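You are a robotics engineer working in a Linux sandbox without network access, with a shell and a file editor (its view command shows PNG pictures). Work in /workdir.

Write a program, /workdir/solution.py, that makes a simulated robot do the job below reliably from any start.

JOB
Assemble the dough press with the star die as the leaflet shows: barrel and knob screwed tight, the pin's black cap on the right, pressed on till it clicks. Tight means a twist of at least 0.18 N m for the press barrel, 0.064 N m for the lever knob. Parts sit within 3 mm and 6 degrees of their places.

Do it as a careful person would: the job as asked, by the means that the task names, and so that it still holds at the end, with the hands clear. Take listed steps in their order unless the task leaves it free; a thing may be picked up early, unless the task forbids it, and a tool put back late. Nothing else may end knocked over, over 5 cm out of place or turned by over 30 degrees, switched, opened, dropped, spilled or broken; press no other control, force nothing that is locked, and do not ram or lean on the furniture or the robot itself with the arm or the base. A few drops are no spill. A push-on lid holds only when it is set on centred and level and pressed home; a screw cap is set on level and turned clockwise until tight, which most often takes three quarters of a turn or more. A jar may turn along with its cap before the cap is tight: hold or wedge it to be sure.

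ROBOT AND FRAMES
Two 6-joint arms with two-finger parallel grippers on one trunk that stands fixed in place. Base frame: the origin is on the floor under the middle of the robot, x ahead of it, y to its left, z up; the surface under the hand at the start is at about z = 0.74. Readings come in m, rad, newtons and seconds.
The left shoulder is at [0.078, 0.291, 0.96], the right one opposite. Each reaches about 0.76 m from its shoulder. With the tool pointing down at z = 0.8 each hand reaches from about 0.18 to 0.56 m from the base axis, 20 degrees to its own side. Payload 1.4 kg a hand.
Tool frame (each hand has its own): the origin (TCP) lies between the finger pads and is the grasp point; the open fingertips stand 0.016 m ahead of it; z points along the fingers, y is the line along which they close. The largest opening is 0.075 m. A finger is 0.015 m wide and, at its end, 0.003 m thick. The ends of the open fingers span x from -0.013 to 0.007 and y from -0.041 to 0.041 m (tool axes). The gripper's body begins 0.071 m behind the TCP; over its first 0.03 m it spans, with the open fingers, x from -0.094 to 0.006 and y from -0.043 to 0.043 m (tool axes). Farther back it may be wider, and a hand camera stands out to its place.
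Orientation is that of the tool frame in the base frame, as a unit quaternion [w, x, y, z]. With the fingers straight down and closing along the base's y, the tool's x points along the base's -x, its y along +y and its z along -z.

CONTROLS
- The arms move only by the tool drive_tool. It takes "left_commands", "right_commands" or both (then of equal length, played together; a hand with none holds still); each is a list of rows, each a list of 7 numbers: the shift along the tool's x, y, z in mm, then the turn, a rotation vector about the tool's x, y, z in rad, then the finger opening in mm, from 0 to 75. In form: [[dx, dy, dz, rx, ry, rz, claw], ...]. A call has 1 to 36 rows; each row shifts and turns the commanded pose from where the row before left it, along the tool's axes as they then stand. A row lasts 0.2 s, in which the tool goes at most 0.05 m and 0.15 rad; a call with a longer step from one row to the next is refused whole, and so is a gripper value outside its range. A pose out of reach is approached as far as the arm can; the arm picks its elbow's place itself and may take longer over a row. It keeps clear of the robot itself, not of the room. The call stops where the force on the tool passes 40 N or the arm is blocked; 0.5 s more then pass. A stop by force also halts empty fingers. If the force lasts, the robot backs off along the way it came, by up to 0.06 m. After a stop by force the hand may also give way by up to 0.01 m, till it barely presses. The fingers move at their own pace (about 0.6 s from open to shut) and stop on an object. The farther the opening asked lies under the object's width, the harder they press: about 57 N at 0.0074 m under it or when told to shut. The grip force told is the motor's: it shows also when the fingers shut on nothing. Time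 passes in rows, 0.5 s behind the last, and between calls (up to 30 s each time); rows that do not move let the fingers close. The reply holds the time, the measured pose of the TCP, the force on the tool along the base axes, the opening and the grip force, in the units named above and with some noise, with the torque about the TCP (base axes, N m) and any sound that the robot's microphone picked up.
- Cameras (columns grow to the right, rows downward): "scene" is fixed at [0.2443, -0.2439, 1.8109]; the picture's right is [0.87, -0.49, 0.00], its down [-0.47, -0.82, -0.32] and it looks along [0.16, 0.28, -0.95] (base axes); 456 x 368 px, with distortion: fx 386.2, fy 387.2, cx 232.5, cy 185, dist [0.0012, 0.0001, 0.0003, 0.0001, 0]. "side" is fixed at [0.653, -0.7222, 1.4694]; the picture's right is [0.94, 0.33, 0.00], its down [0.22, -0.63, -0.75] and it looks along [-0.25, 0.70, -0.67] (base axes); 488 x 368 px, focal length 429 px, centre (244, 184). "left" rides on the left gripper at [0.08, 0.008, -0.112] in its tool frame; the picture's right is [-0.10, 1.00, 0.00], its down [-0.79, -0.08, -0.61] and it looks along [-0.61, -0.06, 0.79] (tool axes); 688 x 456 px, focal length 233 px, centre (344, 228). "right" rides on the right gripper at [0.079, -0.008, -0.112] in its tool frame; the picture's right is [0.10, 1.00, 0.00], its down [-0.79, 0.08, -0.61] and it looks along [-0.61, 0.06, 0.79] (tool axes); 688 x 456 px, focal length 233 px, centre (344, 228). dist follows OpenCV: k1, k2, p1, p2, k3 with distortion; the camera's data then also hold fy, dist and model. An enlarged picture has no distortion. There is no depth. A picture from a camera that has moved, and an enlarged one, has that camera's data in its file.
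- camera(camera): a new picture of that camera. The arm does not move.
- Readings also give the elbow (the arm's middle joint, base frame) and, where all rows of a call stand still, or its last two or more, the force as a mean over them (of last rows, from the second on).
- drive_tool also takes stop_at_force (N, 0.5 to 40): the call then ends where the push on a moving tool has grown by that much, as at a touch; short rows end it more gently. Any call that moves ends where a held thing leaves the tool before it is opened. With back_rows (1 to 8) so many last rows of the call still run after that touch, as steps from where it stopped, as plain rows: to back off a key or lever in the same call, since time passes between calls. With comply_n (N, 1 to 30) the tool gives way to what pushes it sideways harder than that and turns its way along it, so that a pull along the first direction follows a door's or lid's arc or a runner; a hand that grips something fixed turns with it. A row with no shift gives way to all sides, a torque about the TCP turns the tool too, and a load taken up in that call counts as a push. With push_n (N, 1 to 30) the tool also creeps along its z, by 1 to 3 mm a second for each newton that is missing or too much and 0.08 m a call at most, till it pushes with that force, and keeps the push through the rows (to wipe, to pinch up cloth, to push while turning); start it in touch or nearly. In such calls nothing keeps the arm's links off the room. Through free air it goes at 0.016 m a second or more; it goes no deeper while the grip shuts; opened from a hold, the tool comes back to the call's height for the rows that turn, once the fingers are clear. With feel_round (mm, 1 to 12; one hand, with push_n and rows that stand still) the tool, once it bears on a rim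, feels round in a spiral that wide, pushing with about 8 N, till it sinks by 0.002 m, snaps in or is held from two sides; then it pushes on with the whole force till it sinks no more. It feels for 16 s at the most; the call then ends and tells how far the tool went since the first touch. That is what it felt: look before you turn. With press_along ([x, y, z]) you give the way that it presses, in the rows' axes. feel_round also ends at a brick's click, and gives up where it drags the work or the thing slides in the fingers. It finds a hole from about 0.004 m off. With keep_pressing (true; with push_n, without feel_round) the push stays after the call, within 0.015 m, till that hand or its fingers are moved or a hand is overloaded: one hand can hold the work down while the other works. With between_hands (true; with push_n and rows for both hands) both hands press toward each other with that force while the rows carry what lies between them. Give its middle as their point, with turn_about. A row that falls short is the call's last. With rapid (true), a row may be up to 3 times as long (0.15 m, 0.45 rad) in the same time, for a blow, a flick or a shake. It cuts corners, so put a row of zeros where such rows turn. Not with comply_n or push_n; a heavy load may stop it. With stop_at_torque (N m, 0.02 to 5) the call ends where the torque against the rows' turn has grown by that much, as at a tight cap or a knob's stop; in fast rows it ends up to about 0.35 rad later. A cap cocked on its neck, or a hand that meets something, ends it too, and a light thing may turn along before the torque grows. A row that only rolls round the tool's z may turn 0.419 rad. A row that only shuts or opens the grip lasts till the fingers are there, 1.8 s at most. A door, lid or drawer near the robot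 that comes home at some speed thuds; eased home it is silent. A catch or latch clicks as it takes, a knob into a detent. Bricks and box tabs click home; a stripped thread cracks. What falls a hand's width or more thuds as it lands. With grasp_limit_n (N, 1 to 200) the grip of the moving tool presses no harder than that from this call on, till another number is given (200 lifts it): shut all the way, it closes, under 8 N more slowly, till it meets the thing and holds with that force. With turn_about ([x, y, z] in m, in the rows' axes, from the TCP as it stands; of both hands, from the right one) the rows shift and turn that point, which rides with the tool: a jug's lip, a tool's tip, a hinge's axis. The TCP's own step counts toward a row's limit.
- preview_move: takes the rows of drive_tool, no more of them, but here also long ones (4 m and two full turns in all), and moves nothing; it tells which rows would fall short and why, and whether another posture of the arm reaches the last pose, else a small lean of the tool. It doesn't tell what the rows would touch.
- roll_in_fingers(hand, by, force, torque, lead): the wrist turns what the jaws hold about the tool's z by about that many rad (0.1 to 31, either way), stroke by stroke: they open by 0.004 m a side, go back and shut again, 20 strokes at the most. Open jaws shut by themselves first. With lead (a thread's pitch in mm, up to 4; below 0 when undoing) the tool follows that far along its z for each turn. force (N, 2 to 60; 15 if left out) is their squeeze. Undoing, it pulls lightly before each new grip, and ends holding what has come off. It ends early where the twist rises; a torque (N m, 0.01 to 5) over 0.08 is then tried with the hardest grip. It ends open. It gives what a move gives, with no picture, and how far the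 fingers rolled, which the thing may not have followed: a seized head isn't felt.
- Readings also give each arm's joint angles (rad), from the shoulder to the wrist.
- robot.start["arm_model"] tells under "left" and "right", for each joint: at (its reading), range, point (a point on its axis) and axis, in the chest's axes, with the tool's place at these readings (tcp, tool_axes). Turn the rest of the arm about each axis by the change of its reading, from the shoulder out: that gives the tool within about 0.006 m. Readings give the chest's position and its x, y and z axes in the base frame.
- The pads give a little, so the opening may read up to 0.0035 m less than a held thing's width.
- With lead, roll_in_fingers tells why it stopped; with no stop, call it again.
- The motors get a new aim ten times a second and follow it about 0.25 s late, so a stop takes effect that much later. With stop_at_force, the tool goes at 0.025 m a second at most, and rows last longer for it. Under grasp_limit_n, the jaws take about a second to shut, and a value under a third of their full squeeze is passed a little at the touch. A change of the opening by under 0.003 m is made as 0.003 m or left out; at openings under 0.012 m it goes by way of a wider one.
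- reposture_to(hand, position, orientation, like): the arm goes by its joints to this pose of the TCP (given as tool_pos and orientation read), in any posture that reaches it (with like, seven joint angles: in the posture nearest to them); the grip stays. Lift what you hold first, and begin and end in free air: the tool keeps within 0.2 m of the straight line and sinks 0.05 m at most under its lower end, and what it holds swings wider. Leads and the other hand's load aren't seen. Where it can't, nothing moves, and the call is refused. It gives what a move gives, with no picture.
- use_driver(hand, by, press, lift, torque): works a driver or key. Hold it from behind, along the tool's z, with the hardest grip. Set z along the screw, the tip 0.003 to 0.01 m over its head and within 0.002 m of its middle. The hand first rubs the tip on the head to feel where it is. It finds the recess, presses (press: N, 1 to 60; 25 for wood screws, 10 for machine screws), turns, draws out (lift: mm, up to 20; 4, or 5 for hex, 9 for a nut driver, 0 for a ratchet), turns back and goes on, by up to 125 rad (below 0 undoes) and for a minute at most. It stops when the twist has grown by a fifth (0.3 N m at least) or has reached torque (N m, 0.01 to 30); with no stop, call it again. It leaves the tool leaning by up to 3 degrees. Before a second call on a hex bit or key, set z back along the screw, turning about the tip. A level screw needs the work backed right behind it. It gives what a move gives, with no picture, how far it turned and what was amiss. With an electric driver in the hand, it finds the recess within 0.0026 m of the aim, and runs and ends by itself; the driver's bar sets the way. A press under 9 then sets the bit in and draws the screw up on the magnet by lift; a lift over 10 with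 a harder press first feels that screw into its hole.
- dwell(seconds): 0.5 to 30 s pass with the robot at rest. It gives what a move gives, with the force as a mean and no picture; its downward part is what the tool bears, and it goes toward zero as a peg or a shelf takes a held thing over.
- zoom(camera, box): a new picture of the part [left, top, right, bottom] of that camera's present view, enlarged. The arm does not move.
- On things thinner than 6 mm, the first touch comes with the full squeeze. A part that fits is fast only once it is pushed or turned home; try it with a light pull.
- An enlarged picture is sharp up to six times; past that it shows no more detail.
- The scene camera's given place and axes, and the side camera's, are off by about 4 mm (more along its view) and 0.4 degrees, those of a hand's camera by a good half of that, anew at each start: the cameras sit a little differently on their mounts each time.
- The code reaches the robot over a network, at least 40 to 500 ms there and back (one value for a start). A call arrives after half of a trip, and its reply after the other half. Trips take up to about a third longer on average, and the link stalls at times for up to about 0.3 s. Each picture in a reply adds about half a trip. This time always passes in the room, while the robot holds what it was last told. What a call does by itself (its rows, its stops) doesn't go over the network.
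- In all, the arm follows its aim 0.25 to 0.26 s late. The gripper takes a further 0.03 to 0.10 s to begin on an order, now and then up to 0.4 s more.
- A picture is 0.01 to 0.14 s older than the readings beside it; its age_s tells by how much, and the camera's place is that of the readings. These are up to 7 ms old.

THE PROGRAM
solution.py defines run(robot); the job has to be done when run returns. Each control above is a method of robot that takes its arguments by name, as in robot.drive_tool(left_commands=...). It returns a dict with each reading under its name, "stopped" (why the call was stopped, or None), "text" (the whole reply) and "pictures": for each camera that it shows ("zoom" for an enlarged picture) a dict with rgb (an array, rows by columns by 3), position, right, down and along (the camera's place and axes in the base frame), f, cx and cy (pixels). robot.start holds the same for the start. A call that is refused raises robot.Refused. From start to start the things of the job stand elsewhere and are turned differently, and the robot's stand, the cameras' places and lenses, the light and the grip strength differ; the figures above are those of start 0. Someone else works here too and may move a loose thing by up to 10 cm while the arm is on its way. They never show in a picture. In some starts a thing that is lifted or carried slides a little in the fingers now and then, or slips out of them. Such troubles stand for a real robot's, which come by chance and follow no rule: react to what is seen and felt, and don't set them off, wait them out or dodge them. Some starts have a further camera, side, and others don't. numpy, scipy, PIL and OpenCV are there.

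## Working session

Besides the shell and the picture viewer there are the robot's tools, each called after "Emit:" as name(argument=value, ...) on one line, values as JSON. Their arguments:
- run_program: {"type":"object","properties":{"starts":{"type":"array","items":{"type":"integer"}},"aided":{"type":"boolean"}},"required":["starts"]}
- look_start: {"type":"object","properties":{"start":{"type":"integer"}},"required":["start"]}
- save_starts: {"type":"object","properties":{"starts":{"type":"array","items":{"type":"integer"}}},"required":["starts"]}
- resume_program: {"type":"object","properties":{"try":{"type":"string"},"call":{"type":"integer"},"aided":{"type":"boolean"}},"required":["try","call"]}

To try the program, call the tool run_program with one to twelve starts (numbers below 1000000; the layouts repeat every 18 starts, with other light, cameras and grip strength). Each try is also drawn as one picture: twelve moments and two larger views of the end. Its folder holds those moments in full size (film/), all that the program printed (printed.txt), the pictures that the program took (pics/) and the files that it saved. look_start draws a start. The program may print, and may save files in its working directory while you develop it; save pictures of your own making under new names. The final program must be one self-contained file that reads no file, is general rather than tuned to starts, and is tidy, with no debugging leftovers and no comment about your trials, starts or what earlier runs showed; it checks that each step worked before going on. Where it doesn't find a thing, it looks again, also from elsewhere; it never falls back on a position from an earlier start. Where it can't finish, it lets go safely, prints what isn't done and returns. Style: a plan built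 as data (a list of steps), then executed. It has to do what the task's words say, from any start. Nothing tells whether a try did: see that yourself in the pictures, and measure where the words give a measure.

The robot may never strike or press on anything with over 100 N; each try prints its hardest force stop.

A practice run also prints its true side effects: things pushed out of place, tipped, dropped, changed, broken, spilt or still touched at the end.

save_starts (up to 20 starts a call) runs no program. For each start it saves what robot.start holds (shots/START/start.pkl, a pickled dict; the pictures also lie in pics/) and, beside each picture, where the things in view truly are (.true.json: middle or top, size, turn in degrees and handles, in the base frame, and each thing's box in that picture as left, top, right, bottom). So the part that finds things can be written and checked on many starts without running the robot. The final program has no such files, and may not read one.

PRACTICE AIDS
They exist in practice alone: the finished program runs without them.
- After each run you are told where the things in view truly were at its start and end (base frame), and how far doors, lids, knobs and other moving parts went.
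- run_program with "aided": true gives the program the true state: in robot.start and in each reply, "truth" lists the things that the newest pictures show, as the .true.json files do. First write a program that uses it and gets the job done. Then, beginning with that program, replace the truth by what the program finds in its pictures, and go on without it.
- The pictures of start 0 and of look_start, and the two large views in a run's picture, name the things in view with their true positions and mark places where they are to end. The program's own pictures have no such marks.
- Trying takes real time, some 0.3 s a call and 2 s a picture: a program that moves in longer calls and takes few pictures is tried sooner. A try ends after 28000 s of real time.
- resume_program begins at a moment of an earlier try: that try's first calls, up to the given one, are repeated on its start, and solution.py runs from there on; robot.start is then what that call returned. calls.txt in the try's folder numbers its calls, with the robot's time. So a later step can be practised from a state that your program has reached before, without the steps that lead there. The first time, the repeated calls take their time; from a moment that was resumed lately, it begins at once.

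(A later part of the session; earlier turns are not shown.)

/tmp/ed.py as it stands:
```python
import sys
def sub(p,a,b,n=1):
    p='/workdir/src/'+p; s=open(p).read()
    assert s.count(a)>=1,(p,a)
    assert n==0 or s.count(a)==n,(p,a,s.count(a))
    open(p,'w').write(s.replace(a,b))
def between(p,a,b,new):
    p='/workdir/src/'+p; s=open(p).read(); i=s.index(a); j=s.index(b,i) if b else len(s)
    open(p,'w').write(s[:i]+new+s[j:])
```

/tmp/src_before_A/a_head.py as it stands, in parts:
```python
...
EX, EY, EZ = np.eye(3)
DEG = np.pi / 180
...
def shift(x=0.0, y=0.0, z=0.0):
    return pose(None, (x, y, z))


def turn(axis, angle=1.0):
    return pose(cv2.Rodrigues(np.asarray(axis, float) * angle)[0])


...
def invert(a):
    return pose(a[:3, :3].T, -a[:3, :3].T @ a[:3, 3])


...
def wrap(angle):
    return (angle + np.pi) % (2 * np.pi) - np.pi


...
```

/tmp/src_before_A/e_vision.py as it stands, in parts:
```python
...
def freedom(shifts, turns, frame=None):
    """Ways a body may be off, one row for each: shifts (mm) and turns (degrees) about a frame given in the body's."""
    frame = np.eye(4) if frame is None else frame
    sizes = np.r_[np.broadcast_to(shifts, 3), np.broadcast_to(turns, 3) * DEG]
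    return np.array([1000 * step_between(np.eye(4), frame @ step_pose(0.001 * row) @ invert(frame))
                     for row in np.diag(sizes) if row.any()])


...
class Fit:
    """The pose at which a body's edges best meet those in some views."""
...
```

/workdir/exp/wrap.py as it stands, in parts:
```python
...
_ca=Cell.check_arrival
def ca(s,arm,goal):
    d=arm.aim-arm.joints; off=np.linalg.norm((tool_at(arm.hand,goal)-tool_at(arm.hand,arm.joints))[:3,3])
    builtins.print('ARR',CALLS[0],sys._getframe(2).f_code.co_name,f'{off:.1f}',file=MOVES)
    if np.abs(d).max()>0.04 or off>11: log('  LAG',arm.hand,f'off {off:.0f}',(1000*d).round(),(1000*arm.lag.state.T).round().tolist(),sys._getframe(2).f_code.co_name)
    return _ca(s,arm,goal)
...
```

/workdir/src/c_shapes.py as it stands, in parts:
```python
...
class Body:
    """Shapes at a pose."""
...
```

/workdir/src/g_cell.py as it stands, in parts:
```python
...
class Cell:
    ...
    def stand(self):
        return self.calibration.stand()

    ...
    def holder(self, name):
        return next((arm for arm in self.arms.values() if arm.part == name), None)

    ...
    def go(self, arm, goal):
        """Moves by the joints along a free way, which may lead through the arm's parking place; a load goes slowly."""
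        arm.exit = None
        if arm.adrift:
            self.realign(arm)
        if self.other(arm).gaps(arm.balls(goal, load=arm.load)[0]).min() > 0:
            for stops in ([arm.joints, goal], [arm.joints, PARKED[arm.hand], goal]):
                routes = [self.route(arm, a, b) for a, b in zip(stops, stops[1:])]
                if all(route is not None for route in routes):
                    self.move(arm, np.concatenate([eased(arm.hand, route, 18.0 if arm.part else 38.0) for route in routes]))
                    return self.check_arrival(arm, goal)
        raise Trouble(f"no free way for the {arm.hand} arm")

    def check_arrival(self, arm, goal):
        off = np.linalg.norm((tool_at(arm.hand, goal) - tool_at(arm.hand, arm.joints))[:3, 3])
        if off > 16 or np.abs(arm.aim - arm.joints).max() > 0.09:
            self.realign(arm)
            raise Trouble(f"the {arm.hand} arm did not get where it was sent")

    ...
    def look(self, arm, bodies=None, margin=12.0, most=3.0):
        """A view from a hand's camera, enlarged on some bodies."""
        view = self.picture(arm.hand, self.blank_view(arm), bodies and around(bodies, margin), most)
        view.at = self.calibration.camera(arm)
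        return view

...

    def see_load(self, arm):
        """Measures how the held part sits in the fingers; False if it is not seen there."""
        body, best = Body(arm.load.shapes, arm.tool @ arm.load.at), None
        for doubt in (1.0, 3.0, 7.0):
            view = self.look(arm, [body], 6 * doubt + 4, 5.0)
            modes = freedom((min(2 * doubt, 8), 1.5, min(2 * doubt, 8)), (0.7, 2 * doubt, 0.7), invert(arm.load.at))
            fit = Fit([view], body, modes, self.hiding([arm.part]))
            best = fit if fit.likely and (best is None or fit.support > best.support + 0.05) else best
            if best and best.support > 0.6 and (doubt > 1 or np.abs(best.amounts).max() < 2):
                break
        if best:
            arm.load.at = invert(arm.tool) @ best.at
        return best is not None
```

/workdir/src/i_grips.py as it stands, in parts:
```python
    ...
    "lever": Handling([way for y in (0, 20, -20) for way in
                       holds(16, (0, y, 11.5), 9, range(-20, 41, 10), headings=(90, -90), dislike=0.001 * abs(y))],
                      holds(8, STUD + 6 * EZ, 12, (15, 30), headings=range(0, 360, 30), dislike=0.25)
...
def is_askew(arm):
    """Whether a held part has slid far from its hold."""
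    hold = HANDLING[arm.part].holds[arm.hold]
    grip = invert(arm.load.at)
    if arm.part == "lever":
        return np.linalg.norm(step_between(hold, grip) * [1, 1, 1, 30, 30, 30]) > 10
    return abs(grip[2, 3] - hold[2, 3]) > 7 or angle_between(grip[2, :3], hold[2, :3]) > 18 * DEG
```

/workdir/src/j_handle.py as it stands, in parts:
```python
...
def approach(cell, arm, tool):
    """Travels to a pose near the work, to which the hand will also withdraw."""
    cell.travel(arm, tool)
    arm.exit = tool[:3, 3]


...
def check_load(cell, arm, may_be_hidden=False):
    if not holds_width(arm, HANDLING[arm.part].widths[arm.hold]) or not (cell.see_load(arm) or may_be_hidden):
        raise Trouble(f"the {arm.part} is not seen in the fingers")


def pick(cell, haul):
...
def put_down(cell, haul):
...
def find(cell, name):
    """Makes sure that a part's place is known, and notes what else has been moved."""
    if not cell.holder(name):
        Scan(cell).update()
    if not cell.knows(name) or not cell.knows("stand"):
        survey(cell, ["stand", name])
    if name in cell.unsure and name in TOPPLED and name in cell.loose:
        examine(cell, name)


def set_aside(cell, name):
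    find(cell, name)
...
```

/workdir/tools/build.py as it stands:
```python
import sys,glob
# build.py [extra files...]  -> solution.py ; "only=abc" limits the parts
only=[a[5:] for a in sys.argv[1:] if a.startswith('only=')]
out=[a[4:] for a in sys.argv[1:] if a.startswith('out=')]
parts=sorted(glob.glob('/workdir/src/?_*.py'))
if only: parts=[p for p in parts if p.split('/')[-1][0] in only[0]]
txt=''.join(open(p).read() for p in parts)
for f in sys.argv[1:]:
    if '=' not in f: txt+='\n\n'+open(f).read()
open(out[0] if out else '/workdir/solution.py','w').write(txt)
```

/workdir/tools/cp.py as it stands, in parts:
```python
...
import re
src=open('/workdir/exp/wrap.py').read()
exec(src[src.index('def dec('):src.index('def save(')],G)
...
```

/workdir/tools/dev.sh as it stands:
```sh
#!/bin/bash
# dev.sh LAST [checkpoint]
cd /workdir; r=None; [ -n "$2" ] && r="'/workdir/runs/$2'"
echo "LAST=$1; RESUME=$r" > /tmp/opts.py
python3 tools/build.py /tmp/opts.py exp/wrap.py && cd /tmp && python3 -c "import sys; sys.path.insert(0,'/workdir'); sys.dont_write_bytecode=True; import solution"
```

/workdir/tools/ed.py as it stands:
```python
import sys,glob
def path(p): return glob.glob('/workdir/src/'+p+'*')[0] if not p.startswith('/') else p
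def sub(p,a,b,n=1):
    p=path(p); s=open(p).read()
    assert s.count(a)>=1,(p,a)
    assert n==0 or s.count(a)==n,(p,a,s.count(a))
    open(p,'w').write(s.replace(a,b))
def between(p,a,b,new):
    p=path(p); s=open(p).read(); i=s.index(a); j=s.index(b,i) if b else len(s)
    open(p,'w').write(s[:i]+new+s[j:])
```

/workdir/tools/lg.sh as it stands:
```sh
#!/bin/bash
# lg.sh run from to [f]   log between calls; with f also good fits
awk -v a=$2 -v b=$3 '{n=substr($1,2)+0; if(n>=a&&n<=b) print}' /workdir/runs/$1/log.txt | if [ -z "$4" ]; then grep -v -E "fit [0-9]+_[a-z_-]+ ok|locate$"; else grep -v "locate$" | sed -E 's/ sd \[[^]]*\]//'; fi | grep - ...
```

```bash
cd /workdir; cat src/e_vision.py; cat exp/wrap.py | head -120
```

```text
# ---------------------------------------------------------------- pictures

# Each paint as log(red / green), log(blue / green) and log brightness, all relative to the table top.
PAINTS = {"table": (0.0, 0.0, 0.0), "wood": (0.36, -0.5, -0.25), "white": (0.15, -0.11, 0.15),
          "rust": (0.78, -0.68, -0.8), "orange": (0.78, -0.9, -0.35), "yellow": (0.3, -1.4, -0.3),
          "green": (-0.55, -0.52, -0.8), "red": (1.22, -0.1, -0.75), "blue": (-0.55, 0.5, -0.65),
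          "purple": (0.47, 0.55, -0.4), "black": (0.1, -0.05, -1.45), "steel": (0.15, -0.1, -0.3),
          "hand": (0.1, -0.05, -1.1)}
PAINT_INDEX = {name: i for i, name in enumerate(PAINTS)}
PAINT_VALUES = np.array(list(PAINTS.values()))
GREY = np.array([0.13, -0.09])


def colour_features(rgb):
    log = np.log(rgb + 8.0)
    return np.stack([log[..., 0] - log[..., 1], log[..., 2] - log[..., 1], log.mean(-1)], -1)


def likeness(features, paint, palest=0.35):
    """From 0 to 1: how well colours (relative to the table) agree with paints, which gloss pales and shade darkens."""
    tint, wanted = features[..., :2] - GREY, paint[..., :2] - GREY
    square = (wanted ** 2).sum(-1)
    share = np.clip((tint * wanted).sum(-1) / np.maximum(square, 1e-6), palest, 1.5)
    off = ((tint - share[..., None] * wanted) ** 2).sum(-1) / (0.09 + 0.15 * share * np.sqrt(square)) ** 2
    light = features[..., 2] - np.clip(features[..., 2], paint[..., 2] - 1.0, np.maximum(paint[..., 2] + 0.45, -0.45))
    return np.exp(-0.5 * (off + (light / 0.3) ** 2))


class View:
    """A picture with its pinhole camera; at is the camera's pose (x right, y down, z along)."""

    def __init__(self, picture, table=None):
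        self.rgb = picture["rgb"].astype(np.float32)
        axes = np.array([picture["right"], picture["down"], picture["along"]]).T
        self.at = pose(Rotation.from_matrix(axes).as_matrix(), 1000 * np.array(picture["position"]))
        self.f = np.array([picture["f"], picture.get("fy", picture["f"])])
        self.centre = np.array([picture["cx"], picture["cy"]]) - 0.5
        self.size = np.array(self.rgb.shape[1::-1])
        self.table = self.table_colour() if table is None else table

    def table_colour(self):
        pixels = self.pixels(list(itertools.product(range(240, 500, 8), range(-400, 400, 8), [TABLE_Z])))
        features = colour_features(self.sample(pixels[None, self.inside(pixels)])[0])
        features = features[features[:, 2] > np.percentile(features[:, 2], 80) - 0.5]
        blueness = features[:, 1] - features[:, 0]
        return np.median(features[blueness > np.percentile(blueness, 30)], 0)

    @property
    def eye(self):
        return self.at[:3, 3]

    def pixels(self, points):
        p = carry(invert(self.at), points)
        return self.centre + self.f * p[..., :2] / np.maximum(p[..., 2:], 1.0)

    def rays(self, pixels):
        p = (np.asarray(pixels, float) - self.centre) / self.f
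        return unit(np.concatenate([p, np.ones_like(p[..., :1])], -1)) @ self.at[:3, :3].T

    def at_height(self, pixels, z):
        rays = self.rays(pixels)
        return self.eye + rays * ((z - self.eye[2]) / np.minimum(rays[..., 2:], -1e-3))

    def inside(self, pixels, border=3):
        return ((pixels > border) & (pixels < self.size - 1 - border)).all(-1)

    def sample(self, pixels):
        return cv2.remap(self.rgb, pixels.astype(np.float32), None, cv2.INTER_LINEAR, borderMode=cv2.BORDER_REPLICATE)

    def features(self, rgb):
        return colour_features(rgb) - self.table

    def cast(self, bodies, pixels):
        """For each pixel the distance to the nearest of the bodies' shapes, that shape's number and its paint."""
        rays = self.rays(pixels)
        depth, number, paint = np.full(len(rays), np.inf), np.full(len(rays), -1), np.zeros(len(rays), int)
        numbers = itertools.count()
        for body in bodies:
            eye, local = carry(invert(body.at), self.eye), rays @ body.at[:3, :3]
            for shape, index in zip(body.shapes, numbers):
                middle = shape.corners.mean(0)
                room = ((middle - eye) ** 2).sum() - ((shape.corners - middle) ** 2).sum(1).max()
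                near = np.flatnonzero(local @ (middle - eye) > (np.sqrt(room) if room > 0 else -np.inf))
                if len(near):
                    t = shape.hit(eye, local[near])
                    first = near[t < depth[near]]
                    depth[first], number[first], paint[first] = t[t < depth[near]], index, PAINT_INDEX[shape.paint]
        return depth, number, paint

    def cover(self, body, others):
        """How well the picture has a body's colours where it should show, and the share of it that should."""
        pixels = self.pixels(body.corners())
        low, high = np.clip(pixels.min(0), -self.size, 2 * self.size), np.clip(pixels.max(0), -self.size, 2 * self.size)
        grid = np.stack(np.meshgrid(*np.linspace(low, high, 44).T), -1).reshape(-1, 2)
        whole = (self.cast([body], grid)[1] >= 0).sum()
        _, number, paint = self.cast([body] + others, grid)
        shown = (number >= 0) & (number < len(body.shapes)) & self.inside(grid)
        if shown.sum() < 5:
            return 0.0, 0.0
        paint = paint[shown]
        likes = likeness(self.features(self.sample(grid[None, shown])[0]), PAINT_VALUES[paint])
        return float(np.average(likes, weights=(np.bincount(paint)[paint] + 3.0) ** -0.8)), shown.sum() / whole


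def colourless_contrast(paints, inner, outer):
    """Before a wall or the leaflet, white parts stand out by their brightness alone, and steel by its dark rim."""
    lighter = (outer - inner)[..., 2] / 0.12
    contrast = np.abs(lighter) * (paints == PAINT_INDEX["white"])[:, None] + lighter * (paints == PAINT_INDEX["steel"])[:, None]
    return contrast * np.clip((outer[..., 0] - outer[..., 1] - 0.08) / 0.1, 0, 1)


class Outline:
    """The edges of a body that a view should show, and how strongly the picture has them at offsets beside."""

    def __init__(self, view, body, others, reach, spacing=4.0):
        eye = carry(invert(body.at), view.eye)
        step = max(spacing * np.linalg.norm(body.corners().mean(0) - view.eye) / view.f[0], 0.6)
        points, tangents, owners = map(np.concatenate, zip(*[(p, t, np.full(len(p), i)) for i, shape in enumerate(body.shapes)
                                                             for p, t in shape.edges(eye, step)]))
        world = carry(body.at, points)
        pixels = view.pixels(world)
        normals = unit(view.pixels(carry(body.at, points + 0.1 * tangents)) - pixels)[:, ::-1] * [1, -1]
        keep = view.inside(pixels) & ((world - view.eye) @ view.at[:3, 2] > 20)
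        points, tangents, world, pixels, normals, owners = (each[keep] for each in (points, tangents, world, pixels, normals, owners))
        depth, number, paint = (found.reshape(3, -1) for found in
                                view.cast([body] + others, np.concatenate([pixels + k * normals for k in (-2.5, 0, 2.5)])))
        ahead, own = np.linalg.norm(world - view.eye, axis=1) - depth, number == owners
        convex, smooth, steel = np.array([(isinstance(shape, Convex), shape.smooth, shape.paint == "steel")
                                          for shape in body.shapes])[owners].T
        keep = ((ahead[1] < 1.0) | (own[1] & convex)) & ((ahead < 6) | own).all(0) & own.any(0) & ~(smooth & own.all(0))
        self.view, self.reach = view, reach
        self.points, self.pixels, self.normals = points[keep], pixels[keep], normals[keep]
        self.paints = paint[[0, 2]][:, keep]
        # The gleam along a steel shaft mimics its sides, whereas the rims of its end can be trusted.
        steel, end = steel[keep], (steel & (np.abs(tangents[:, 2]) < 0.5))[keep]
        self.by_brightness = (self.paints[0] == self.paints[1]) | end
        self.worth = np.where(end, 1.5, np.where(self.by_brightness | steel, 0.3, 1.0))
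        self.scores, self.offsets = self.search() if keep.any() else np.zeros((2, 0, 2 * reach + 1))

    def search(self):
        steps = np.arange(-self.reach - 3, self.reach + 4)
        line = self.pixels[:, None] + steps[:, None] * self.normals[:, None]
        tangents = self.normals[:, None, ::-1] * [1, -1]
        rgb = np.mean([self.view.sample(line + k * tangents) for k in (-2, -1, 0, 1, 2)], 0)
        slope = np.linalg.norm(rgb[:, 2:] - rgb[:, :-2], axis=2)
        before, peak, after = slope[:, 1:-3], slope[:, 2:-2], slope[:, 3:-1]
        offsets = steps[3:-3] + np.clip(0.5 * (after - before) / np.maximum(2 * peak - before - after, 1e-3), -0.5, 0.5)
        features = self.view.features(0.5 * (rgb[:, 1:] + rgb[:, :-1]))
        a, b = features[:, :-5], features[:, 5:]
        paint_a, paint_b = PAINT_VALUES[self.paints][:, :, None]
        fits = [np.where((index == 0)[:, None], np.maximum(likeness(f, p), 0.7 * (1 - likeness(f, other))), likeness(f, p, 0.2))
                for index, f, p, other in ((self.paints[0], a, paint_a, paint_b), (self.paints[1], b, paint_b, paint_a))]
        wanted = paint_b - paint_a
        wanted[..., 2] *= np.where(np.linalg.norm(wanted[..., :2], axis=-1) < 0.45, 0.2, 0.0)
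        change = ((b - a) * [1, 1, 0.3] * unit(wanted)).sum(2) / (0.05 + 0.15 * np.linalg.norm(wanted, axis=-1))
        for own, beyond, inner, outer in ((*self.paints, a, b), (*self.paints[::-1], b, a)):
            change = np.maximum(change, colourless_contrast(own, inner, outer) * (beyond == 0)[:, None])
        contrast = np.where(self.by_brightness[:, None], np.abs(b - a)[..., 2] / 0.08, change)
        scores = (0.25 + 0.75 * np.sqrt(fits[0] * fits[1])) * np.clip(contrast, 0, 1) * peak / (peak + 5)
        scores *= peak / np.maximum(cv2.dilate(peak, np.ones((1, 7))), 1e-3)
        return scores * (peak >= before) * (peak > after) * self.view.inside(line[:, 3:-3], 1), offsets

    def moved(self, at):
        """How far the edges lie from where they were sought if the body is at this pose."""
        return ((self.view.pixels(carry(at, self.points)) - self.pixels) * self.normals).sum(1)

    def rates(self, at, modes):
        base = self.moved(at)
        return np.stack([(self.moved(at @ step_pose(0.01 * mode)) - base) * 100 for mode in modes], 1)

    def nearest(self, moved, width):
        gaps = self.offsets - moved[:, None]
        merit = self.scores * np.exp(-0.5 * (gaps / width) ** 2)
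        best = np.arange(len(gaps)), merit.argmax(1)
        return gaps[best], merit[best]


def freedom(shifts, turns, frame=None):
    """Ways a body may be off, one row for each: shifts (mm) and turns (degrees) about a frame given in the body's."""
    frame = np.eye(4) if frame is None else frame
    sizes = np.r_[np.broadcast_to(shifts, 3), np.broadcast_to(turns, 3) * DEG]
    return np.array([1000 * step_between(np.eye(4), frame @ step_pose(0.001 * row) @ invert(frame))
                     for row in np.diag(sizes) if row.any()])


def on_its_support(body, shifts, turns):
    """The freedom of a body that stays on the level surface under it."""
    return freedom((shifts, shifts, 0), (0, 0, turns), invert(body.at) @ shift(*body.corners().mean(0)))


def around(bodies, margin):
    corners = np.concatenate([body.corners() for body in bodies])
    return np.concatenate([corners + step for step in margin * np.r_[np.eye(3), -np.eye(3)]])


class Fit:
    """The pose at which a body's edges best meet those in some views."""

    def __init__(self, views, body, modes, others=(), search=True):
        self.views, self.shapes, self.modes, self.others = views, body.shapes, modes, list(others)
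        self.guess, self.amounts, self.support, self.count = body.at, np.zeros(len(modes)), 0.0, 0
        self.covariance = np.eye(len(modes))
        if search:
            self.search()
        for reach, widths in ((8, (4, 3, 2, 2)), (5, (2, 1.5, 1.2, 1, 1))):
            self.refine(reach, widths)
        self.cover, self.shown = views[0].cover(Body(self.shapes, self.at), self.others)
        self.merit = self.support * self.cover ** 0.5
        self.good = self.support > 0.42 and self.count > 15 and self.cover > (0.4 if self.support < 0.7 else 0.25)
        self.likely = self.good or self.count > 15 and (self.support > 0.65 or self.support > 0.3 and self.cover > 0.6)

    @property
    def at(self):
        return self.guess @ step_pose(self.amounts @ self.modes)

    @property
    def remaining(self):
        return self.modes.T @ self.covariance @ self.modes

    def outlines(self, reach, spacing=4.0):
        found = [Outline(view, Body(self.shapes, self.at), self.others, reach, spacing) for view in self.views]
        return [o for o in found if len(o.points) > 3]

    def search(self):
        """Tries many poses within the body's freedom, in rounds that close in on the best."""
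        rng = np.random.default_rng(0)
        for spread in (1.0, 0.4):
            outlines = self.outlines(36, 6.0)
            if not outlines:
                return
            rates = np.concatenate([o.rates(self.at, self.modes) for o in outlines])
            scores = np.concatenate([o.scores * o.worth[:, None] for o in outlines]).astype(np.float32)
            scores = np.pad(scores, ((0, 0), (12, 12)))
            tries, typical = np.zeros((1, len(self.modes))), np.sqrt((rates ** 2).sum(1).mean())
            for size in spread * np.array([1.0, 0.4, 0.15]):
                blur = float(np.clip(0.2 * size * typical, 1.2, 4.0))
                soft = cv2.GaussianBlur(scores, (0, 1), blur) * blur * 2.5
                tries = np.r_[tries, tries[rng.integers(len(tries), size=1500)] + size * rng.normal(size=(1500, len(self.modes)))]
                columns = np.clip(np.rint(tries @ rates.T).astype(int) + 48, 0, 96)
                merit = np.minimum(soft, 0.8)[np.arange(len(soft)), columns].mean(1)
                tries = tries[np.argsort(0.004 * ((tries + self.amounts) ** 2).sum(1) - merit)[:12]]
            self.amounts = self.amounts + tries[0]

    def refine(self, reach, widths):
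        outlines = self.outlines(reach)
        if not outlines:
            self.support = 0.0
            return
        rates = np.concatenate([o.rates(self.at, self.modes) for o in outlines])
        worth = np.concatenate([o.worth for o in outlines])
        for width in widths:
            gaps, merit = map(np.concatenate, zip(*[o.nearest(o.moved(self.at), width) for o in outlines]))
            weights = merit * worth / (1.5 * width) ** 2
            self.covariance = np.linalg.inv(rates.T @ (rates * weights[:, None]) + np.eye(len(self.modes)))
            self.amounts = self.amounts + self.covariance @ (rates.T @ (weights * gaps) - self.amounts)
        self.support, self.count = float(np.average(np.minimum(merit / 0.4, 1), weights=worth)), len(worth)
import pickle, time, os, sys, traceback, builtins
from PIL import Image
np.set_printoptions(precision=2,suppress=True,linewidth=200)
LOG=open('log.txt','w')
NOW=[0.0]; CALLS=[0]; TRUTH={}; NPIC=[0]; CPU0=time.process_time()
def log(*a): builtins.print(f'[{CALLS[0]} {NOW[0]:.0f}s]',*a,file=LOG,flush=True)
def print(*a):
    log('PRINT',*a)
    if not str(a[0]).startswith('done'): builtins.print(f'[{CALLS[0]} {NOW[0]:.0f}s]',*a)
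def v6(v): return (np.array(v)*[1,1,1,1/DEG,1/DEG,1/DEG]).round(1)
NAMES={'stand':'press stand','dish':'catch dish','die':'star die','barrel':'press barrel','piston':'press piston','lever':'press lever','block':'pin block','cap':'pin cap','knob':'lever knob','pin':'pivot pin','noodle die':'noodle die'}
class Spy:
    def __init__(s,r):
        s.r=r; s.start=r.start; s.Refused=r.Refused; s.take(r.start)
    def take(s,rep):
        if 'time_s' in rep: NOW[0]=rep['time_s']
        for t in rep.get('truth') or []:
            old=TRUTH.get(t['name']); TRUTH[t['name']]=t
            if old and 'centre' in t:
                d=1000*np.linalg.norm(np.subtract(t['centre'],old['centre'])); held=[NAMES.get(a.part) for a in CELL[0].arms.values()] if CELL else []
                if d>4 and t['name'] not in held: log('  TRUE-MOVE',t['name'],f'{d:.0f} mm to',(1000*np.array(t['centre'])).round(),'tilt',t.get('tilt'))
    def __getattr__(s,n):
        f=getattr(s.r,n)
        def call(**k):
            CALLS[0]+=1; rep=f(**k); s.take(rep)
            if rep.get('stopped'): log('STOP',n,rep['stopped'][:140])
            for line in rep.get('text','').split('\n'):
                if n not in('camera','zoom') and not line.startswith(('left','right','time','chest','truth','stopped in','stops so far')) and line.strip(): log('  text:',line[:200])
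            if n=='drive_tool':
                builtins.print(CALLS[0],{x:y for x,y in k.items() if 'commands' not in x},*[f"{h} n{len(k[h+'_commands'])} claw {k[h+'_commands'][-1][6]:.0f} pos {1000*np.array(rep[h+'_tool_pos'])} F {np.array(rep[h+'_force'])} T {np.array(rep[h+'_torque'])} gap {1000*rep[h+'_finger_gap']:.1f} grip {rep[h+'_grasp_force']}" for h in SIDES if h+'_commands' in k],file=MOVES,flush=True)
            return rep
        return call
MOVES=open('moves.txt','w'); CELL=[]
def draw(view,body,others):
    im=view.rgb.clip(0,255).astype(np.uint8)
    o=Outline(view,body,list(others),4,4.0)
    if len(o.points):
        g,m=o.nearest(np.zeros(len(o.points)),1.5)
        for p,mm,w in zip(o.pixels,m,o.worth):
            cv2.circle(im,tuple(np.rint(p*16).astype(int)),14,((0,255,0) if w==1 else (0,255,255)) if mm>0.25 else (255,0,255),-1,cv2.LINE_AA,4)
    return im
os.makedirs('fits',exist_ok=True); NFIT=[0]
def shape_name(shapes):
    for n,sh in SHAPES.items():
        if sh is shapes: return n
        if len(shapes)==1 and shapes[0] is sh[-1]: return n+'-'
        if len(shapes)==1 and shapes[0] is sh[0]: return n+'+'
    return ('hand',float(shapes[-2].corners[:,1].min()*2))
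_fit=Fit.__init__
def fit_init(s,views,body,modes,others=(),*a,**k):
    _fit(s,views,body,modes,others,*a,**k)
    name=shape_name(body.shapes); NFIT[0]+=1; tag=f'{NFIT[0]:04d}_{name}'.replace(' ','_')
    log('     fit',tag,'ok ' if s.good else 'BAD',f'sup {s.support:.2f} cov {s.cover:.2f} n {s.count} f {views[0].f[0]:.0f}','moved',v6(step_between(body.at,s.at)),'sd',v6(np.sqrt(np.diag(s.remaining))),sys._getframe(1).f_code.co_name)
    v=views[0]
    pickle.dump(dict(call=getattr(v,'call',None),at=v.at,f=v.f,centre=v.centre,table=v.table,name=name,guess=body.at,modes=modes,result=s.at,others=[(shape_name(o.shapes),o.at) for o in others]),open(f'fits/{tag}.pkl','wb'))
Fit.__init__=fit_init
_picture=Cell.picture
def picture(s,*a,**k):
    v=_picture(s,*a,**k); v.call=CALLS[0]; return v
Cell.picture=picture; BASE=[0]
def brief(x):
    if isinstance(x,Arm): return x.hand
    if isinstance(x,(str,int,bool)) or x is None: return str(x)
    if isinstance(x,(float,np.floating)): return f'{x:.2f}'
    if isinstance(x,np.ndarray): return str(v6(np.r_[x[:3,3],rotvec(x)])) if x.shape==(4,4) else str(x.round(1)) if x.size<7 else '..'
    if isinstance(x,tuple): return '('+', '.join(map(brief,x))+')'
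    if isinstance(x,Haul): return f'<{x.name} {x.arm.hand} hold {x.hold} mark {x.mark:.2f} rest {None if x.rest is None else (x.rest.at[:3,3].round(),round(np.degrees(np.arccos(x.rest.at[2,2]))))}>'
    return '' if isinstance(x,Cell) else '..'
DEPTH=[0]
def trace(name,args=True):
    f=globals()[name]
    def g(*a,**k):
        DEPTH[0]+=1
        try: r=f(*a,**k)
        finally: DEPTH[0]-=1
        extra=''
        if name in('slide','wiggle'): extra='off '+str(carry(invert(a[2])@a[1].tool,a[1].tip).round(1))
        if name=='stroke': extra=f'T {a[1].torque} angle {r[0]/DEG:.0f}'
        log(' '*DEPTH[0],name,*[brief(x) for x in a if not(isinstance(x,np.ndarray) and x.shape==(4,4))],'->',brief(r),extra); return r
    globals()[name]=g
for _n in TRACED if 'TRACED' in globals() else 'plan_haul pick put_down carry_stand start_cap squeeze survey enter bottom slide wiggle inspect nudge hold_post advance_pin touch_pin stroke_plan stroke see_threaded look_from make_room examine'.split():
    if _n in globals(): trace(_n)
_ca=Cell.check_arrival
def ca(s,arm,goal):
    d=arm.aim-arm.joints; off=np.linalg.norm((tool_at(arm.hand,goal)-tool_at(arm.hand,arm.joints))[:3,3])
    builtins.print('ARR',CALLS[0],sys._getframe(2).f_code.co_name,f'{off:.1f}',file=MOVES)
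    if np.abs(d).max()>0.04 or off>11: log('  LAG',arm.hand,f'off {off:.0f}',(1000*d).round(),(1000*arm.lag.state.T).round().tolist(),sys._getframe(2).f_code.co_name)
    return _ca(s,arm,goal)
Cell.check_arrival=ca
_tr=Trouble.__init__
def tr_init(s,*a):
    _tr(s,*a); log('TROUBLE',a[0],'<'.join(f.name for f in traceback.extract_stack()[-2::-1] if f.name not in('g','step','run','planned') and f.name[0] not in '_<'))
    if CELL: save(CELL[0],-1,'tp')
Trouble.__init__=tr_init
def enc(x):
    if isinstance(x,Spy): return ('spy',)
    if isinstance(x,Calibration) and enc.cal: return ('cal',)
    if isinstance(x,list) and x and any(x is s for s in SHAPES.values()): return ('shapes',shape_name(x))
    if type(x).__name__ in globals() and type(x).__module__==Cell.__module__:
        if isinstance(x,Calibration): enc.cal=True
        return ('obj',type(x).__name__,{k:enc(v) for k,v in vars(x).items()})
    if isinstance(x,dict): return ('dict',{k:enc(v) for k,v in x.items()})
    if isinstance(x,list): return ('list',[enc(v) for v in x])
    return ('raw',x)
def dec(t,spy):
    if t[0]=='spy': return spy
    if t[0]=='cal': return dec.cal
    if t[0]=='shapes': return SHAPES[t[1]]
    if t[0]=='dict': return {k:dec(v,spy) for k,v in t[1].items()}
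    if t[0]=='list': return [dec(v,spy) for v in t[1]]
    if t[0]=='raw': return t[1]
    c=globals()[t[1]]; o=c.__new__(c)
    if t[1]=='Calibration': dec.cal=o
    o.__dict__.update({k:dec(v,spy) for k,v in t[2].items()}); return o
def save(cell,i,tag='cp'):
    enc.cal=False
    pickle.dump(dict(cell=enc(cell),calls=CALLS[0],step=i,truth=TRUTH),open(f'{tag}_{CALLS[0]}.pkl','wb'))
def true_report(cell):
    s=TRUTH.get('press stand')
    if not s: return
```

```bash
cd /workdir; cat > /tmp/e1.py <<'EOF'
import sys; sys.path.insert(0,'/workdir/tools')
from ed import *
between('g_cell','    def see_load(self, arm):',None,'''    def see_load(self, arm):
        """Measures how the held part sits in the fingers; False if it is not seen there."""
        load, hiding, best = arm.load, self.hiding([arm.part]), None
        body = Body(load.shapes, arm.tool @ load.at)
        for doubt in (1.0, 3.0, 7.0):
            view = self.look(arm, [body], 6 * doubt + 4, 5.0)
            modes = freedom((min(2 * doubt, 8), 1.5, min(2 * doubt, 8)), (0.7, 2 * doubt, 0.7), invert(load.at))
            fit = Fit([view], body, modes, hiding)
            best = fit if fit.likely and (best is None or fit.support > best.support + 0.05) else best
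            if best and best.support > 0.6 and (doubt > 1 or np.abs(best.amounts).max() < 2):
                break
        else:  # It may have swung far about the line on which the fingers close.
            modes = freedom((5, 1.5, 5), (0.7, 6, 0.7), invert(load.at))
            swung = [shift(z=-4) @ arm.tool @ turn(EY, angle * DEG) @ load.at for angle in range(-36, 37, 12)]
            fit = max((Fit([view], Body(load.shapes, at), modes, hiding) for at in swung), key=lambda fit: fit.merit)
            best = fit if fit.good and fit.support > max(0.55, best.support + 0.1 if best else 0) else best
        if best:
            load.at = invert(arm.tool) @ best.at
        return best is not None
''')
sub('i_grips','dislike=0.001 * abs(y)','dislike=0.006 * abs(y)')
sub('g_cell','''                    return self.check_arrival(arm, goal)''','''                    return self.check_arrival(arm, goal, 25.0)''')
sub('g_cell','''    def check_arrival(self, arm, goal):''','''    def check_arrival(self, arm, goal, within=16.0):''')
sub('g_cell','if off > 16 or','if off > within or')
sub('j_handle','''        if not cell.holder(name):
            pick(cell, haul)
            if is_askew(haul.arm):
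                continue
        if haul.rest is None:
            approach(cell, haul.arm, shift(*cell.stand[:3, :3] @ back) @ haul.end)
            return haul.arm
        put_down(cell, haul)
''','''        arm = haul.arm
        allowed_for = arm.part and is_askew(arm)
        if not arm.part:
            pick(cell, haul)
            if is_askew(arm):
                continue
        if haul.rest:
            put_down(cell, haul)
            continue
        approach(cell, arm, shift(*cell.stand[:3, :3] @ back) @ haul.end)
        check_load(cell, arm)
        if allowed_for or not is_askew(arm):
            return arm
''')
sub('/workdir/exp/wrap.py','def ca(s,arm,goal):','def ca(s,arm,goal,*a):')
sub('/workdir/exp/wrap.py','return _ca(s,arm,goal)','return _ca(s,arm,goal,*a)')
EOF
python3 /tmp/e1.py; python3 tools/build.py; tools/py fake.py -q 3 10; tools/dev.sh 99
```

```text
LAYOUT 3 cpu 30s move 641s stand [ 470.   30. -105.] carries 2 rests 1

LAYOUT 10 cpu 29s move 621s stand [ 500.   10. -109.] carries 1 rests 2
```

Emit:
run_program(starts=[48,52,46,39], aided=true)

```text
start 48: the program ran to its end; ended at 1325 s after 824 calls; force stops 0; side effects: none; picture: runs/041_start48/film.png
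truly, at the start (base frame, m): press stand middle [0.402, 0.056, 0.837], turned 81.0 degrees; catch dish middle [0.452, 0.224, 0.751], turned 60.0 degrees; star die middle [0.393, -0.147, 0.747], turned 114.0 degrees; press piston middle [0.56, -0.06, 0.777], turned -54.0 degrees; press lever middle [0.52, 0.347, 0.756], turned 129.0 degrees; pivot pin middle [0.574, 0.111, 0.78], turned 109.0 degrees; press barrel middle [0.582, 0.019, 0.766], turned -91.0 degrees; pin cap middle [0.526, -0.195, 0.749], turned -148.0 degrees; lever knob middle [0.435, -0.072, 0.757], turned -63.0 degrees; noodle die middle [0.328, -0.15, 0.747], turned 90.0 degrees; salt dough tub middle [0.358, -0.38, 0.771], turned -78.0 degrees; pin block middle [0.574, 0.111, 0.762], turned -71.0 degrees; play colour box middle [0.483, -0.375, 0.765], turned -97.0 degrees
truly, at the end (base frame, m): press stand middle [0.434, 0.037, 0.837], turned -111.0 degrees; catch dish middle [0.428, 0.038, 0.771], turned 48.0 degrees; star die middle [0.427, 0.04, 0.825], turned 136.0 degrees; press piston middle [0.428, 0.04, 0.87], turned -64.0 degrees; press lever middle [0.439, 0.035, 0.924], turned -111.0 degrees; pivot pin middle [0.507, 0.01, 0.919], turned 159.0 degrees; press barrel middle [0.427, 0.04, 0.85], turned 102.0 degrees; pin cap middle [0.495, -0.02, 0.919], turned 159.0 degrees; lever knob middle [0.373, 0.06, 0.947], turned -24.0 degrees; salt dough tub middle [0.358, -0.38, 0.771], turned -78.0 degrees; noodle die middle [0.328, -0.15, 0.747], turned 90.0 degrees; play colour box middle [0.483, -0.375, 0.765], turned -97.0 degrees; brown carton left bottom flap middle [0.323, -0.565, 0.748], turned to 0.0 degrees (shut 90.0, open 0.0); brown carton front bottom flap middle [0.319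, -0.595, 0.742], turned to 0.0 degrees (shut 90.0, open 0.0); brown carton left wall middle [0.403, -0.565, 0.748], turned to 2.0 degrees (shut 90.0, open 0.0); brown carton middle [0.403, -0.595, 0.742], turned -90.0 degrees
truly, parts that move: brown carton left bottom flap turns from 90 (shut) to 0 (open) degrees: 0 at the start, 0 to 0 on the way, 0 at the end; brown carton front bottom flap turns from 90 (shut) to 0 (open) degrees: 0 at the start, 0 to 0 on the way, 0 at the end; brown carton left wall turns from 90 (shut) to 0 (open) degrees: 2 at the start, 2 to 2 on the way, 2 at the end; brown carton left top flap turns from 90 (shut) to 0 (open) degrees: 0 at the start, 0 to 0 on the way, 0 at the end
[89 155s] trouble with 'set the stand where both hands reach it': the stand is not where it was
[122 194s] trouble with 'slide the dish under the shelf': no way to push the dish
[340 545s] trouble with 'lay the lever in the slot': the lever is not seen in the fingers
end 824 1325s cpu 99

start 52: the program ran to its end; ended at 1236 s after 718 calls; force stops 0; side effects: none; picture: runs/041_start52/film.png
truly, at the start (base frame, m): press stand middle [0.609, 0.078, 0.837], turned -1.0 degrees; catch dish middle [0.489, 0.098, 0.751], turned 107.0 degrees; star die middle [0.474, -0.061, 0.747], turned 105.0 degrees; press piston middle [0.355, 0.04, 0.777], turned 30.0 degrees; press lever middle [0.545, 0.297, 0.756], turned -89.0 degrees; pivot pin middle [0.414, 0.129, 0.78], turned 101.0 degrees; press barrel middle [0.625, -0.155, 0.766], turned 106.0 degrees; pin cap middle [0.32, -0.188, 0.749], turned 132.0 degrees; lever knob middle [0.473, -0.149, 0.757], turned 31.0 degrees; pin block middle [0.414, 0.129, 0.762], turned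 -79.0 degrees; noodle die middle [0.378, -0.2, 0.747], turned 90.0 degrees; door lever middle [0.138, 0.472, 1.021], turned to -0.0 degrees (shut 0.0, open 40.0); salt dough tub middle [0.408, -0.43, 0.771], turned -78.0 degrees; play colour box middle [0.533, -0.425, 0.765], turned -97.0 degrees
truly, at the end (base frame, m): press stand middle [0.469, -0.018, 0.837], turned -104.0 degrees; catch dish middle [0.463, -0.017, 0.771], turned 127.0 degrees; star die middle [0.462, -0.016, 0.825], turned 121.0 degrees; press piston middle [0.462, -0.015, 0.87], turned 12.0 degrees; press lever middle [0.473, -0.019, 0.924], turned -105.0 degrees; pivot pin middle [0.544, -0.035, 0.919], turned 166.0 degrees; press barrel middle [0.462, -0.016, 0.85], turned -105.0 degrees; pin cap middle [0.536, -0.066, 0.919], turned -14.0 degrees; lever knob middle [0.406, -0.001, 0.947], turned -26.0 degrees; door lever middle [0.138, 0.472, 1.021], turned to -0.0 degrees (shut 0.0, open 40.0); salt dough tub middle [0.408, -0.43, 0.771], turned -78.0 degrees; noodle die middle [0.378, -0.2, 0.747], turned 90.0 degrees; pin block middle [0.414, 0.129, 0.762], turned -79.0 degrees; door middle [-0.15, 0.472, 0.999], turned to 0.0 degrees (shut 0.0, open 100.0); play colour box middle [0.533, -0.425, 0.765], turned -97.0 degrees; brown carton left bottom flap middle [0.373, -0.615, 0.748], turned to 0.0 degrees (shut 90.0, open 0.0)
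truly, parts that move: door lever turns from 0 (shut) to 40 (open) degrees: -0 at the start, -0 to -0 on the way, -0 at the end; door turns from 0 (shut) to 100 (open) degrees: 0 at the start, 0 to 0 on the way, 0 at the end; brown carton left bottom flap turns from 90 (shut) to 0 (open) degrees: 0 at the start, 0 to 0 on the way, 0 at the end; brown carton left wall turns from 90 (shut) to 0 (open) degrees: 2 at the start, 2 to 2 on the way, 2 at the end; brown carton front bottom flap turns from 90 (shut) to 0 (open) degrees: 0 at the start, 0 to 0 on the way, 0 at the end; brown carton left top flap turns from 90 (shut) to 0 (open) degrees: 0 at the start, 0 to 0 on the way, 0 at the end
[27 30s] trouble with 'measure the hands against the stand': the stand is not where it was
end 718 1236s cpu 70

start 46: the program ran to its end; ended at 737 s after 539 calls; force stops 0; side effects: none; picture: runs/041_start46/film.png
truly, at the start (base frame, m): press stand middle [0.548, 0.019, 0.837], turned -94.0 degrees; catch dish middle [0.372, 0.138, 0.751], turned -45.0 degrees; star die middle [0.449, -0.094, 0.747], turned 28.0 degrees; press piston middle [0.534, -0.192, 0.777], turned 168.0 degrees; press lever middle [0.44, 0.239, 0.756], turned 88.0 degrees; pivot pin middle [0.499, 0.138, 0.78], turned 70.0 degrees; press barrel middle [0.605, -0.143, 0.766], turned 90.0 degrees; pin cap middle [0.44, -0.268, 0.749], turned 177.0 degrees; lever knob middle [0.346, -0.033, 0.757], turned 173.0 degrees; noodle die middle [0.378, -0.2, 0.747], turned 90.0 degrees; pin block middle [0.499, 0.138, 0.762], turned -110.0 degrees; salt dough tub middle [0.408, -0.43, 0.771], turned -78.0 degrees; play colour box middle [0.533, -0.425, 0.765], turned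 -97.0 degrees
truly, at the end (base frame, m): press stand middle [0.5, 0.019, 0.837], turned -105.0 degrees; catch dish middle [0.494, 0.02, 0.771], turned -28.0 degrees; star die middle [0.492, 0.02, 0.825], turned 29.0 degrees; press piston middle [0.492, 0.021, 0.87], turned -178.0 degrees; press lever middle [0.504, 0.017, 0.924], turned -105.0 degrees; pivot pin middle [0.579, 0.017, 0.919], turned -16.0 degrees; press barrel middle [0.492, 0.021, 0.85], turned -105.0 degrees; pin cap middle [0.44, -0.268, 0.749], turned 177.0 degrees; lever knob middle [0.346, -0.033, 0.757], turned 173.0 degrees; door lever middle [0.138, 0.472, 1.021], turned to -0.0 degrees (shut 0.0, open 40.0); salt dough tub middle [0.408, -0.43, 0.771], turned -78.0 degrees; noodle die middle [0.378, -0.2, 0.747], turned 90.0 degrees; door middle [-0.15, 0.472, 0.999], turned to 0.0 degrees (shut 0.0, open 100.0); play colour box middle [0.533, -0.425, 0.765], turned -97.0 degrees; brown carton left bottom flap middle [0.373, -0.615, 0.748], turned to 0.0 degrees (shut 90.0, open 0.0); pin block middle [0.5, 0.138, 0.762], turned -110.0 degrees
truly, parts that move: door turns from 0 (shut) to 100 (open) degrees: 0 at the start, 0 to 0 on the way, 0 at the end; door lever turns from 0 (shut) to 40 (open) degrees: -0 at the start, -0 to -0 on the way, -0 at the end; brown carton left bottom flap turns from 90 (shut) to 0 (open) degrees: 0 at the start, 0 to 0 on the way, 0 at the end; brown carton front bottom flap turns from 90 (shut) to 0 (open) degrees: 0 at the start, 0 to 0 on the way, 0 at the end; brown carton left wall turns from 90 (shut) to 0 (open) degrees: 2 at the start, 2 to 2 on the way, 2 at the end; brown carton left top flap turns from 90 (shut) to 0 (open) degrees: 0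 at the start, 0 to 0 on the way, 0 at the end
[400 568s] trouble with 'push the pin in from the left': the pin does not sit right
[431 608s] trouble with 'push the pin in from the left': the right arm did not get where it was sent
[475 659s] trouble with 'push the pin in from the left': not found: pin
[520 709s] trouble with 'push the pin in from the left': not found: pin
[525 712s] trouble with 'push the pin in from the left': no way to take the pin
[530 715s] trouble with 'push the pin in from the left': no way to take the pin
[535 723s] trouble with 'push the pin in from the left': no way to take the pin
[539 737s] not done: push the pin in from the left; press the cap on from the right till it clicks; set the knob on the stud; screw the knob tight; centre the lever; push the pin's head home; see that the dish is still at its stop; take the hands clear
end 539 737s cpu 69

start 39: the program ran to its end; ended at 1227 s after 741 calls; force stops 0; side effects: none; picture: runs/041_start39/film.png
truly, at the start (base frame, m): press stand middle [0.518, 0.049, 0.837], turned 86.0 degrees; catch dish middle [0.299, 0.258, 0.751], turned -52.0 degrees; star die middle [0.318, 0.065, 0.747], turned 30.0 degrees; press piston middle [0.567, -0.22, 0.777], turned -67.0 degrees; press lever middle [0.495, 0.332, 0.756], turned 63.0 degrees; pivot pin middle [0.374, 0.16, 0.78], turned 116.0 degrees; press barrel middle [0.509, -0.117, 0.766], turned 118.0 degrees; pin cap middle [0.389, -0.137, 0.749], turned 30.0 degrees; lever knob middle [0.369, -0.064, 0.757], turned -17.0 degrees; salt dough tub middle [0.358, -0.38, 0.771], turned -78.0 degrees; pin block middle [0.374, 0.16, 0.762], turned -64.0 degrees; brown carton left bottom flap middle [0.323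, -0.565, 0.748], turned to 0.0 degrees (shut 90.0, open 0.0); brown carton front bottom flap middle [0.319, -0.595, 0.742], turned to 0.0 degrees (shut 90.0, open 0.0); brown carton left wall middle [0.403, -0.565, 0.748], turned to 2.0 degrees (shut 90.0, open 0.0); play colour box middle [0.483, -0.375, 0.765], turned -97.0 degrees; brown carton middle [0.403, -0.595, 0.742], turned -90.0 degrees
truly, at the end (base frame, m): press stand middle [0.481, 0.03, 0.837], turned -100.0 degrees; catch dish middle [0.475, 0.03, 0.771], turned -24.0 degrees; star die middle [0.474, 0.031, 0.825], turned 64.0 degrees; press piston middle [0.474, 0.032, 0.87], turned -49.0 degrees; press lever middle [0.486, 0.029, 0.924], turned -100.0 degrees; pivot pin middle [0.557, 0.017, 0.919], turned 170.0 degrees; press barrel middle [0.474, 0.031, 0.85], turned -138.0 degrees; pin cap middle [0.552, -0.015, 0.919], turned -10.0 degrees; lever knob middle [0.417, 0.041, 0.947], turned 47.0 degrees; door lever middle [0.089, 0.522, 1.021], turned to -0.0 degrees (shut 0.0, open 40.0); salt dough tub middle [0.358, -0.38, 0.771], turned -78.0 degrees; pin block middle [0.374, 0.16, 0.762], turned -64.0 degrees; noodle die middle [0.328, -0.15, 0.747], turned 90.0 degrees; play colour box middle [0.483, -0.375, 0.765], turned -97.0 degrees; brown carton left bottom flap middle [0.323, -0.565, 0.748], turned to 0.0 degrees (shut 90.0, open 0.0); brown carton front bottom flap middle [0.319, -0.595, 0.742], turned to 0.0 degrees (shut 90.0, open 0.0)
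truly, parts that move: brown carton left bottom flap turns from 90 (shut) to 0 (open) degrees: 0 at the start, 0 to 0 on the way, 0 at the end; brown carton front bottom flap turns from 90 (shut) to 0 (open) degrees: 0 at the start, 0 to 0 on the way, 0 at the end; brown carton left wall turns from 90 (shut) to 0 (open) degrees: 2 at the start, 2 to 2 on the way, 2 at the end; door lever turns from 0 (shut) to 40 (open) degrees: -0 at the start, -0 to -0 on the way, -0 at the end; brown carton left top flap turns from 90 (shut) to 0 (open) degrees: 0 at the start, 0 to 0 on the way, 0 at the end
[63 111s] trouble with 'set the stand where both hands reach it': the stand is not where it was
[423 682s] trouble with 'press the cap on from the right till it clicks': the cap is not where it was
end 741 1226s cpu 83
```

```bash
cd /workdir; tools/lg.sh 041_start46 330 480 | cut -c1-220 | head -130
```

```text
[330 484s] slide left 3 off [1.3 71.6 -1.3]
[333 486s] slide left off [0.9 71.9 2.]
[334 488s] slide left off [-1.5 68.2 -1.1]
[335 490s] slide left off [-1.3 68.2 -0.9]
[340 494s] fit 0134_lever- BAD sup 0.17 cov 0.22 n 22 f 449 moved [-0. 0. -0.1 0. 0. 0.] sd [0.7 0.7 0.5 0. 0. 0.] stud_evidence
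[340 494s] inspect lever left .. -> (left, [0.1 0.1 -2.4 1.7 0.1 0.1]) 
[340 494s] true stand [499. 18. -105.] believed [498.99 21.48 -104.79] piston [0.1 -8.2 130.] lever [0.4 6.3 184.]
[340 494s] STEP 10 push the pin in from the left cpu 36
[341 494s] plan_haul pin .. -> <pin left hold 9 mark 0.62 rest None> 
[349 507s] pick <pin left hold 9 mark 0.62 rest None> 
[361 531s] hold_post -> right 
[372 541s] slide left off [-0.3 -0. 5.4]
[375 543s] slide left off [0.5 -1.7 -1.6]
[378 546s] slide left off [0.1 -1.6 -1.9]
[381 549s] slide left off [1.1 -1.7 -0.8]
[384 552s] slide left off [0.6 -1.5 -0.4]
[386 552s] advance_pin left -> 2.97 
[389 556s] TRUE-MOVE pivot pin 15 mm to [579. 16. 919.] tilt 89
[394 560s] fit 0157_pin BAD sup 0.18 cov 0.40 n 202 f 699 moved [-0.1 0. 1.7 0.2 -0. -0.] sd [0.4 0.5 0.4 0.7 0.5 0.] see_mounted
[395 567s] look_from [-13.6 77.8 179.5] (-0.50, -1, 1.20) -> left 
[397 567s] fit 0159_pin BAD sup 0.22 cov 0.53 n 145 f 697 moved [-0.1 -0. 2.8 0.3 -0.7 0.] sd [0.5 0.5 0.6 0.6 0.6 0.] see_mounted
[398 568s] look_from [-13.6 77.8 179.5] (-0.50, -1, 1.20) -> left 
[400 568s] fit 0161_pin BAD sup 0.22 cov 0.52 n 149 f 697 moved [0.1 2.9 4.9 4. 0.8 0.] sd [2.4 2.4 1. 1.6 1.8 6.] see_mounted
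[400 568s] TROUBLE the pin does not sit right inspect<insert_pin
[400 568s] PRINT trouble with 'push the pin in from the left': the pin does not sit right
[406 581s] survey .. 
[408 581s] STEP 10 push the pin in from the left cpu 43
[430 608s] LAG right off 34 [-141. -103. 103. -120. -68. -41.] [[1.0, -1.0, 0.0, -2.0, -3.0, -1.0], [6.0, 10.0, 6.0, 5.0, 7.0, 2.0]] travel
[431 608s] TROUBLE the right arm did not get where it was sent check_arrival<ca<go<travel<survey<find<fetch<insert_pin
[431 608s] PRINT trouble with 'push the pin in from the left': the right arm did not get where it was sent
[436 613s] survey .. 
[436 613s] STEP 10 push the pin in from the left cpu 47
[475 659s] TROUBLE not found: pin survey<find<fetch<insert_pin
[475 659s] PRINT trouble with 'push the pin in from the left': not found: pin
[479 662s] survey .. 
```

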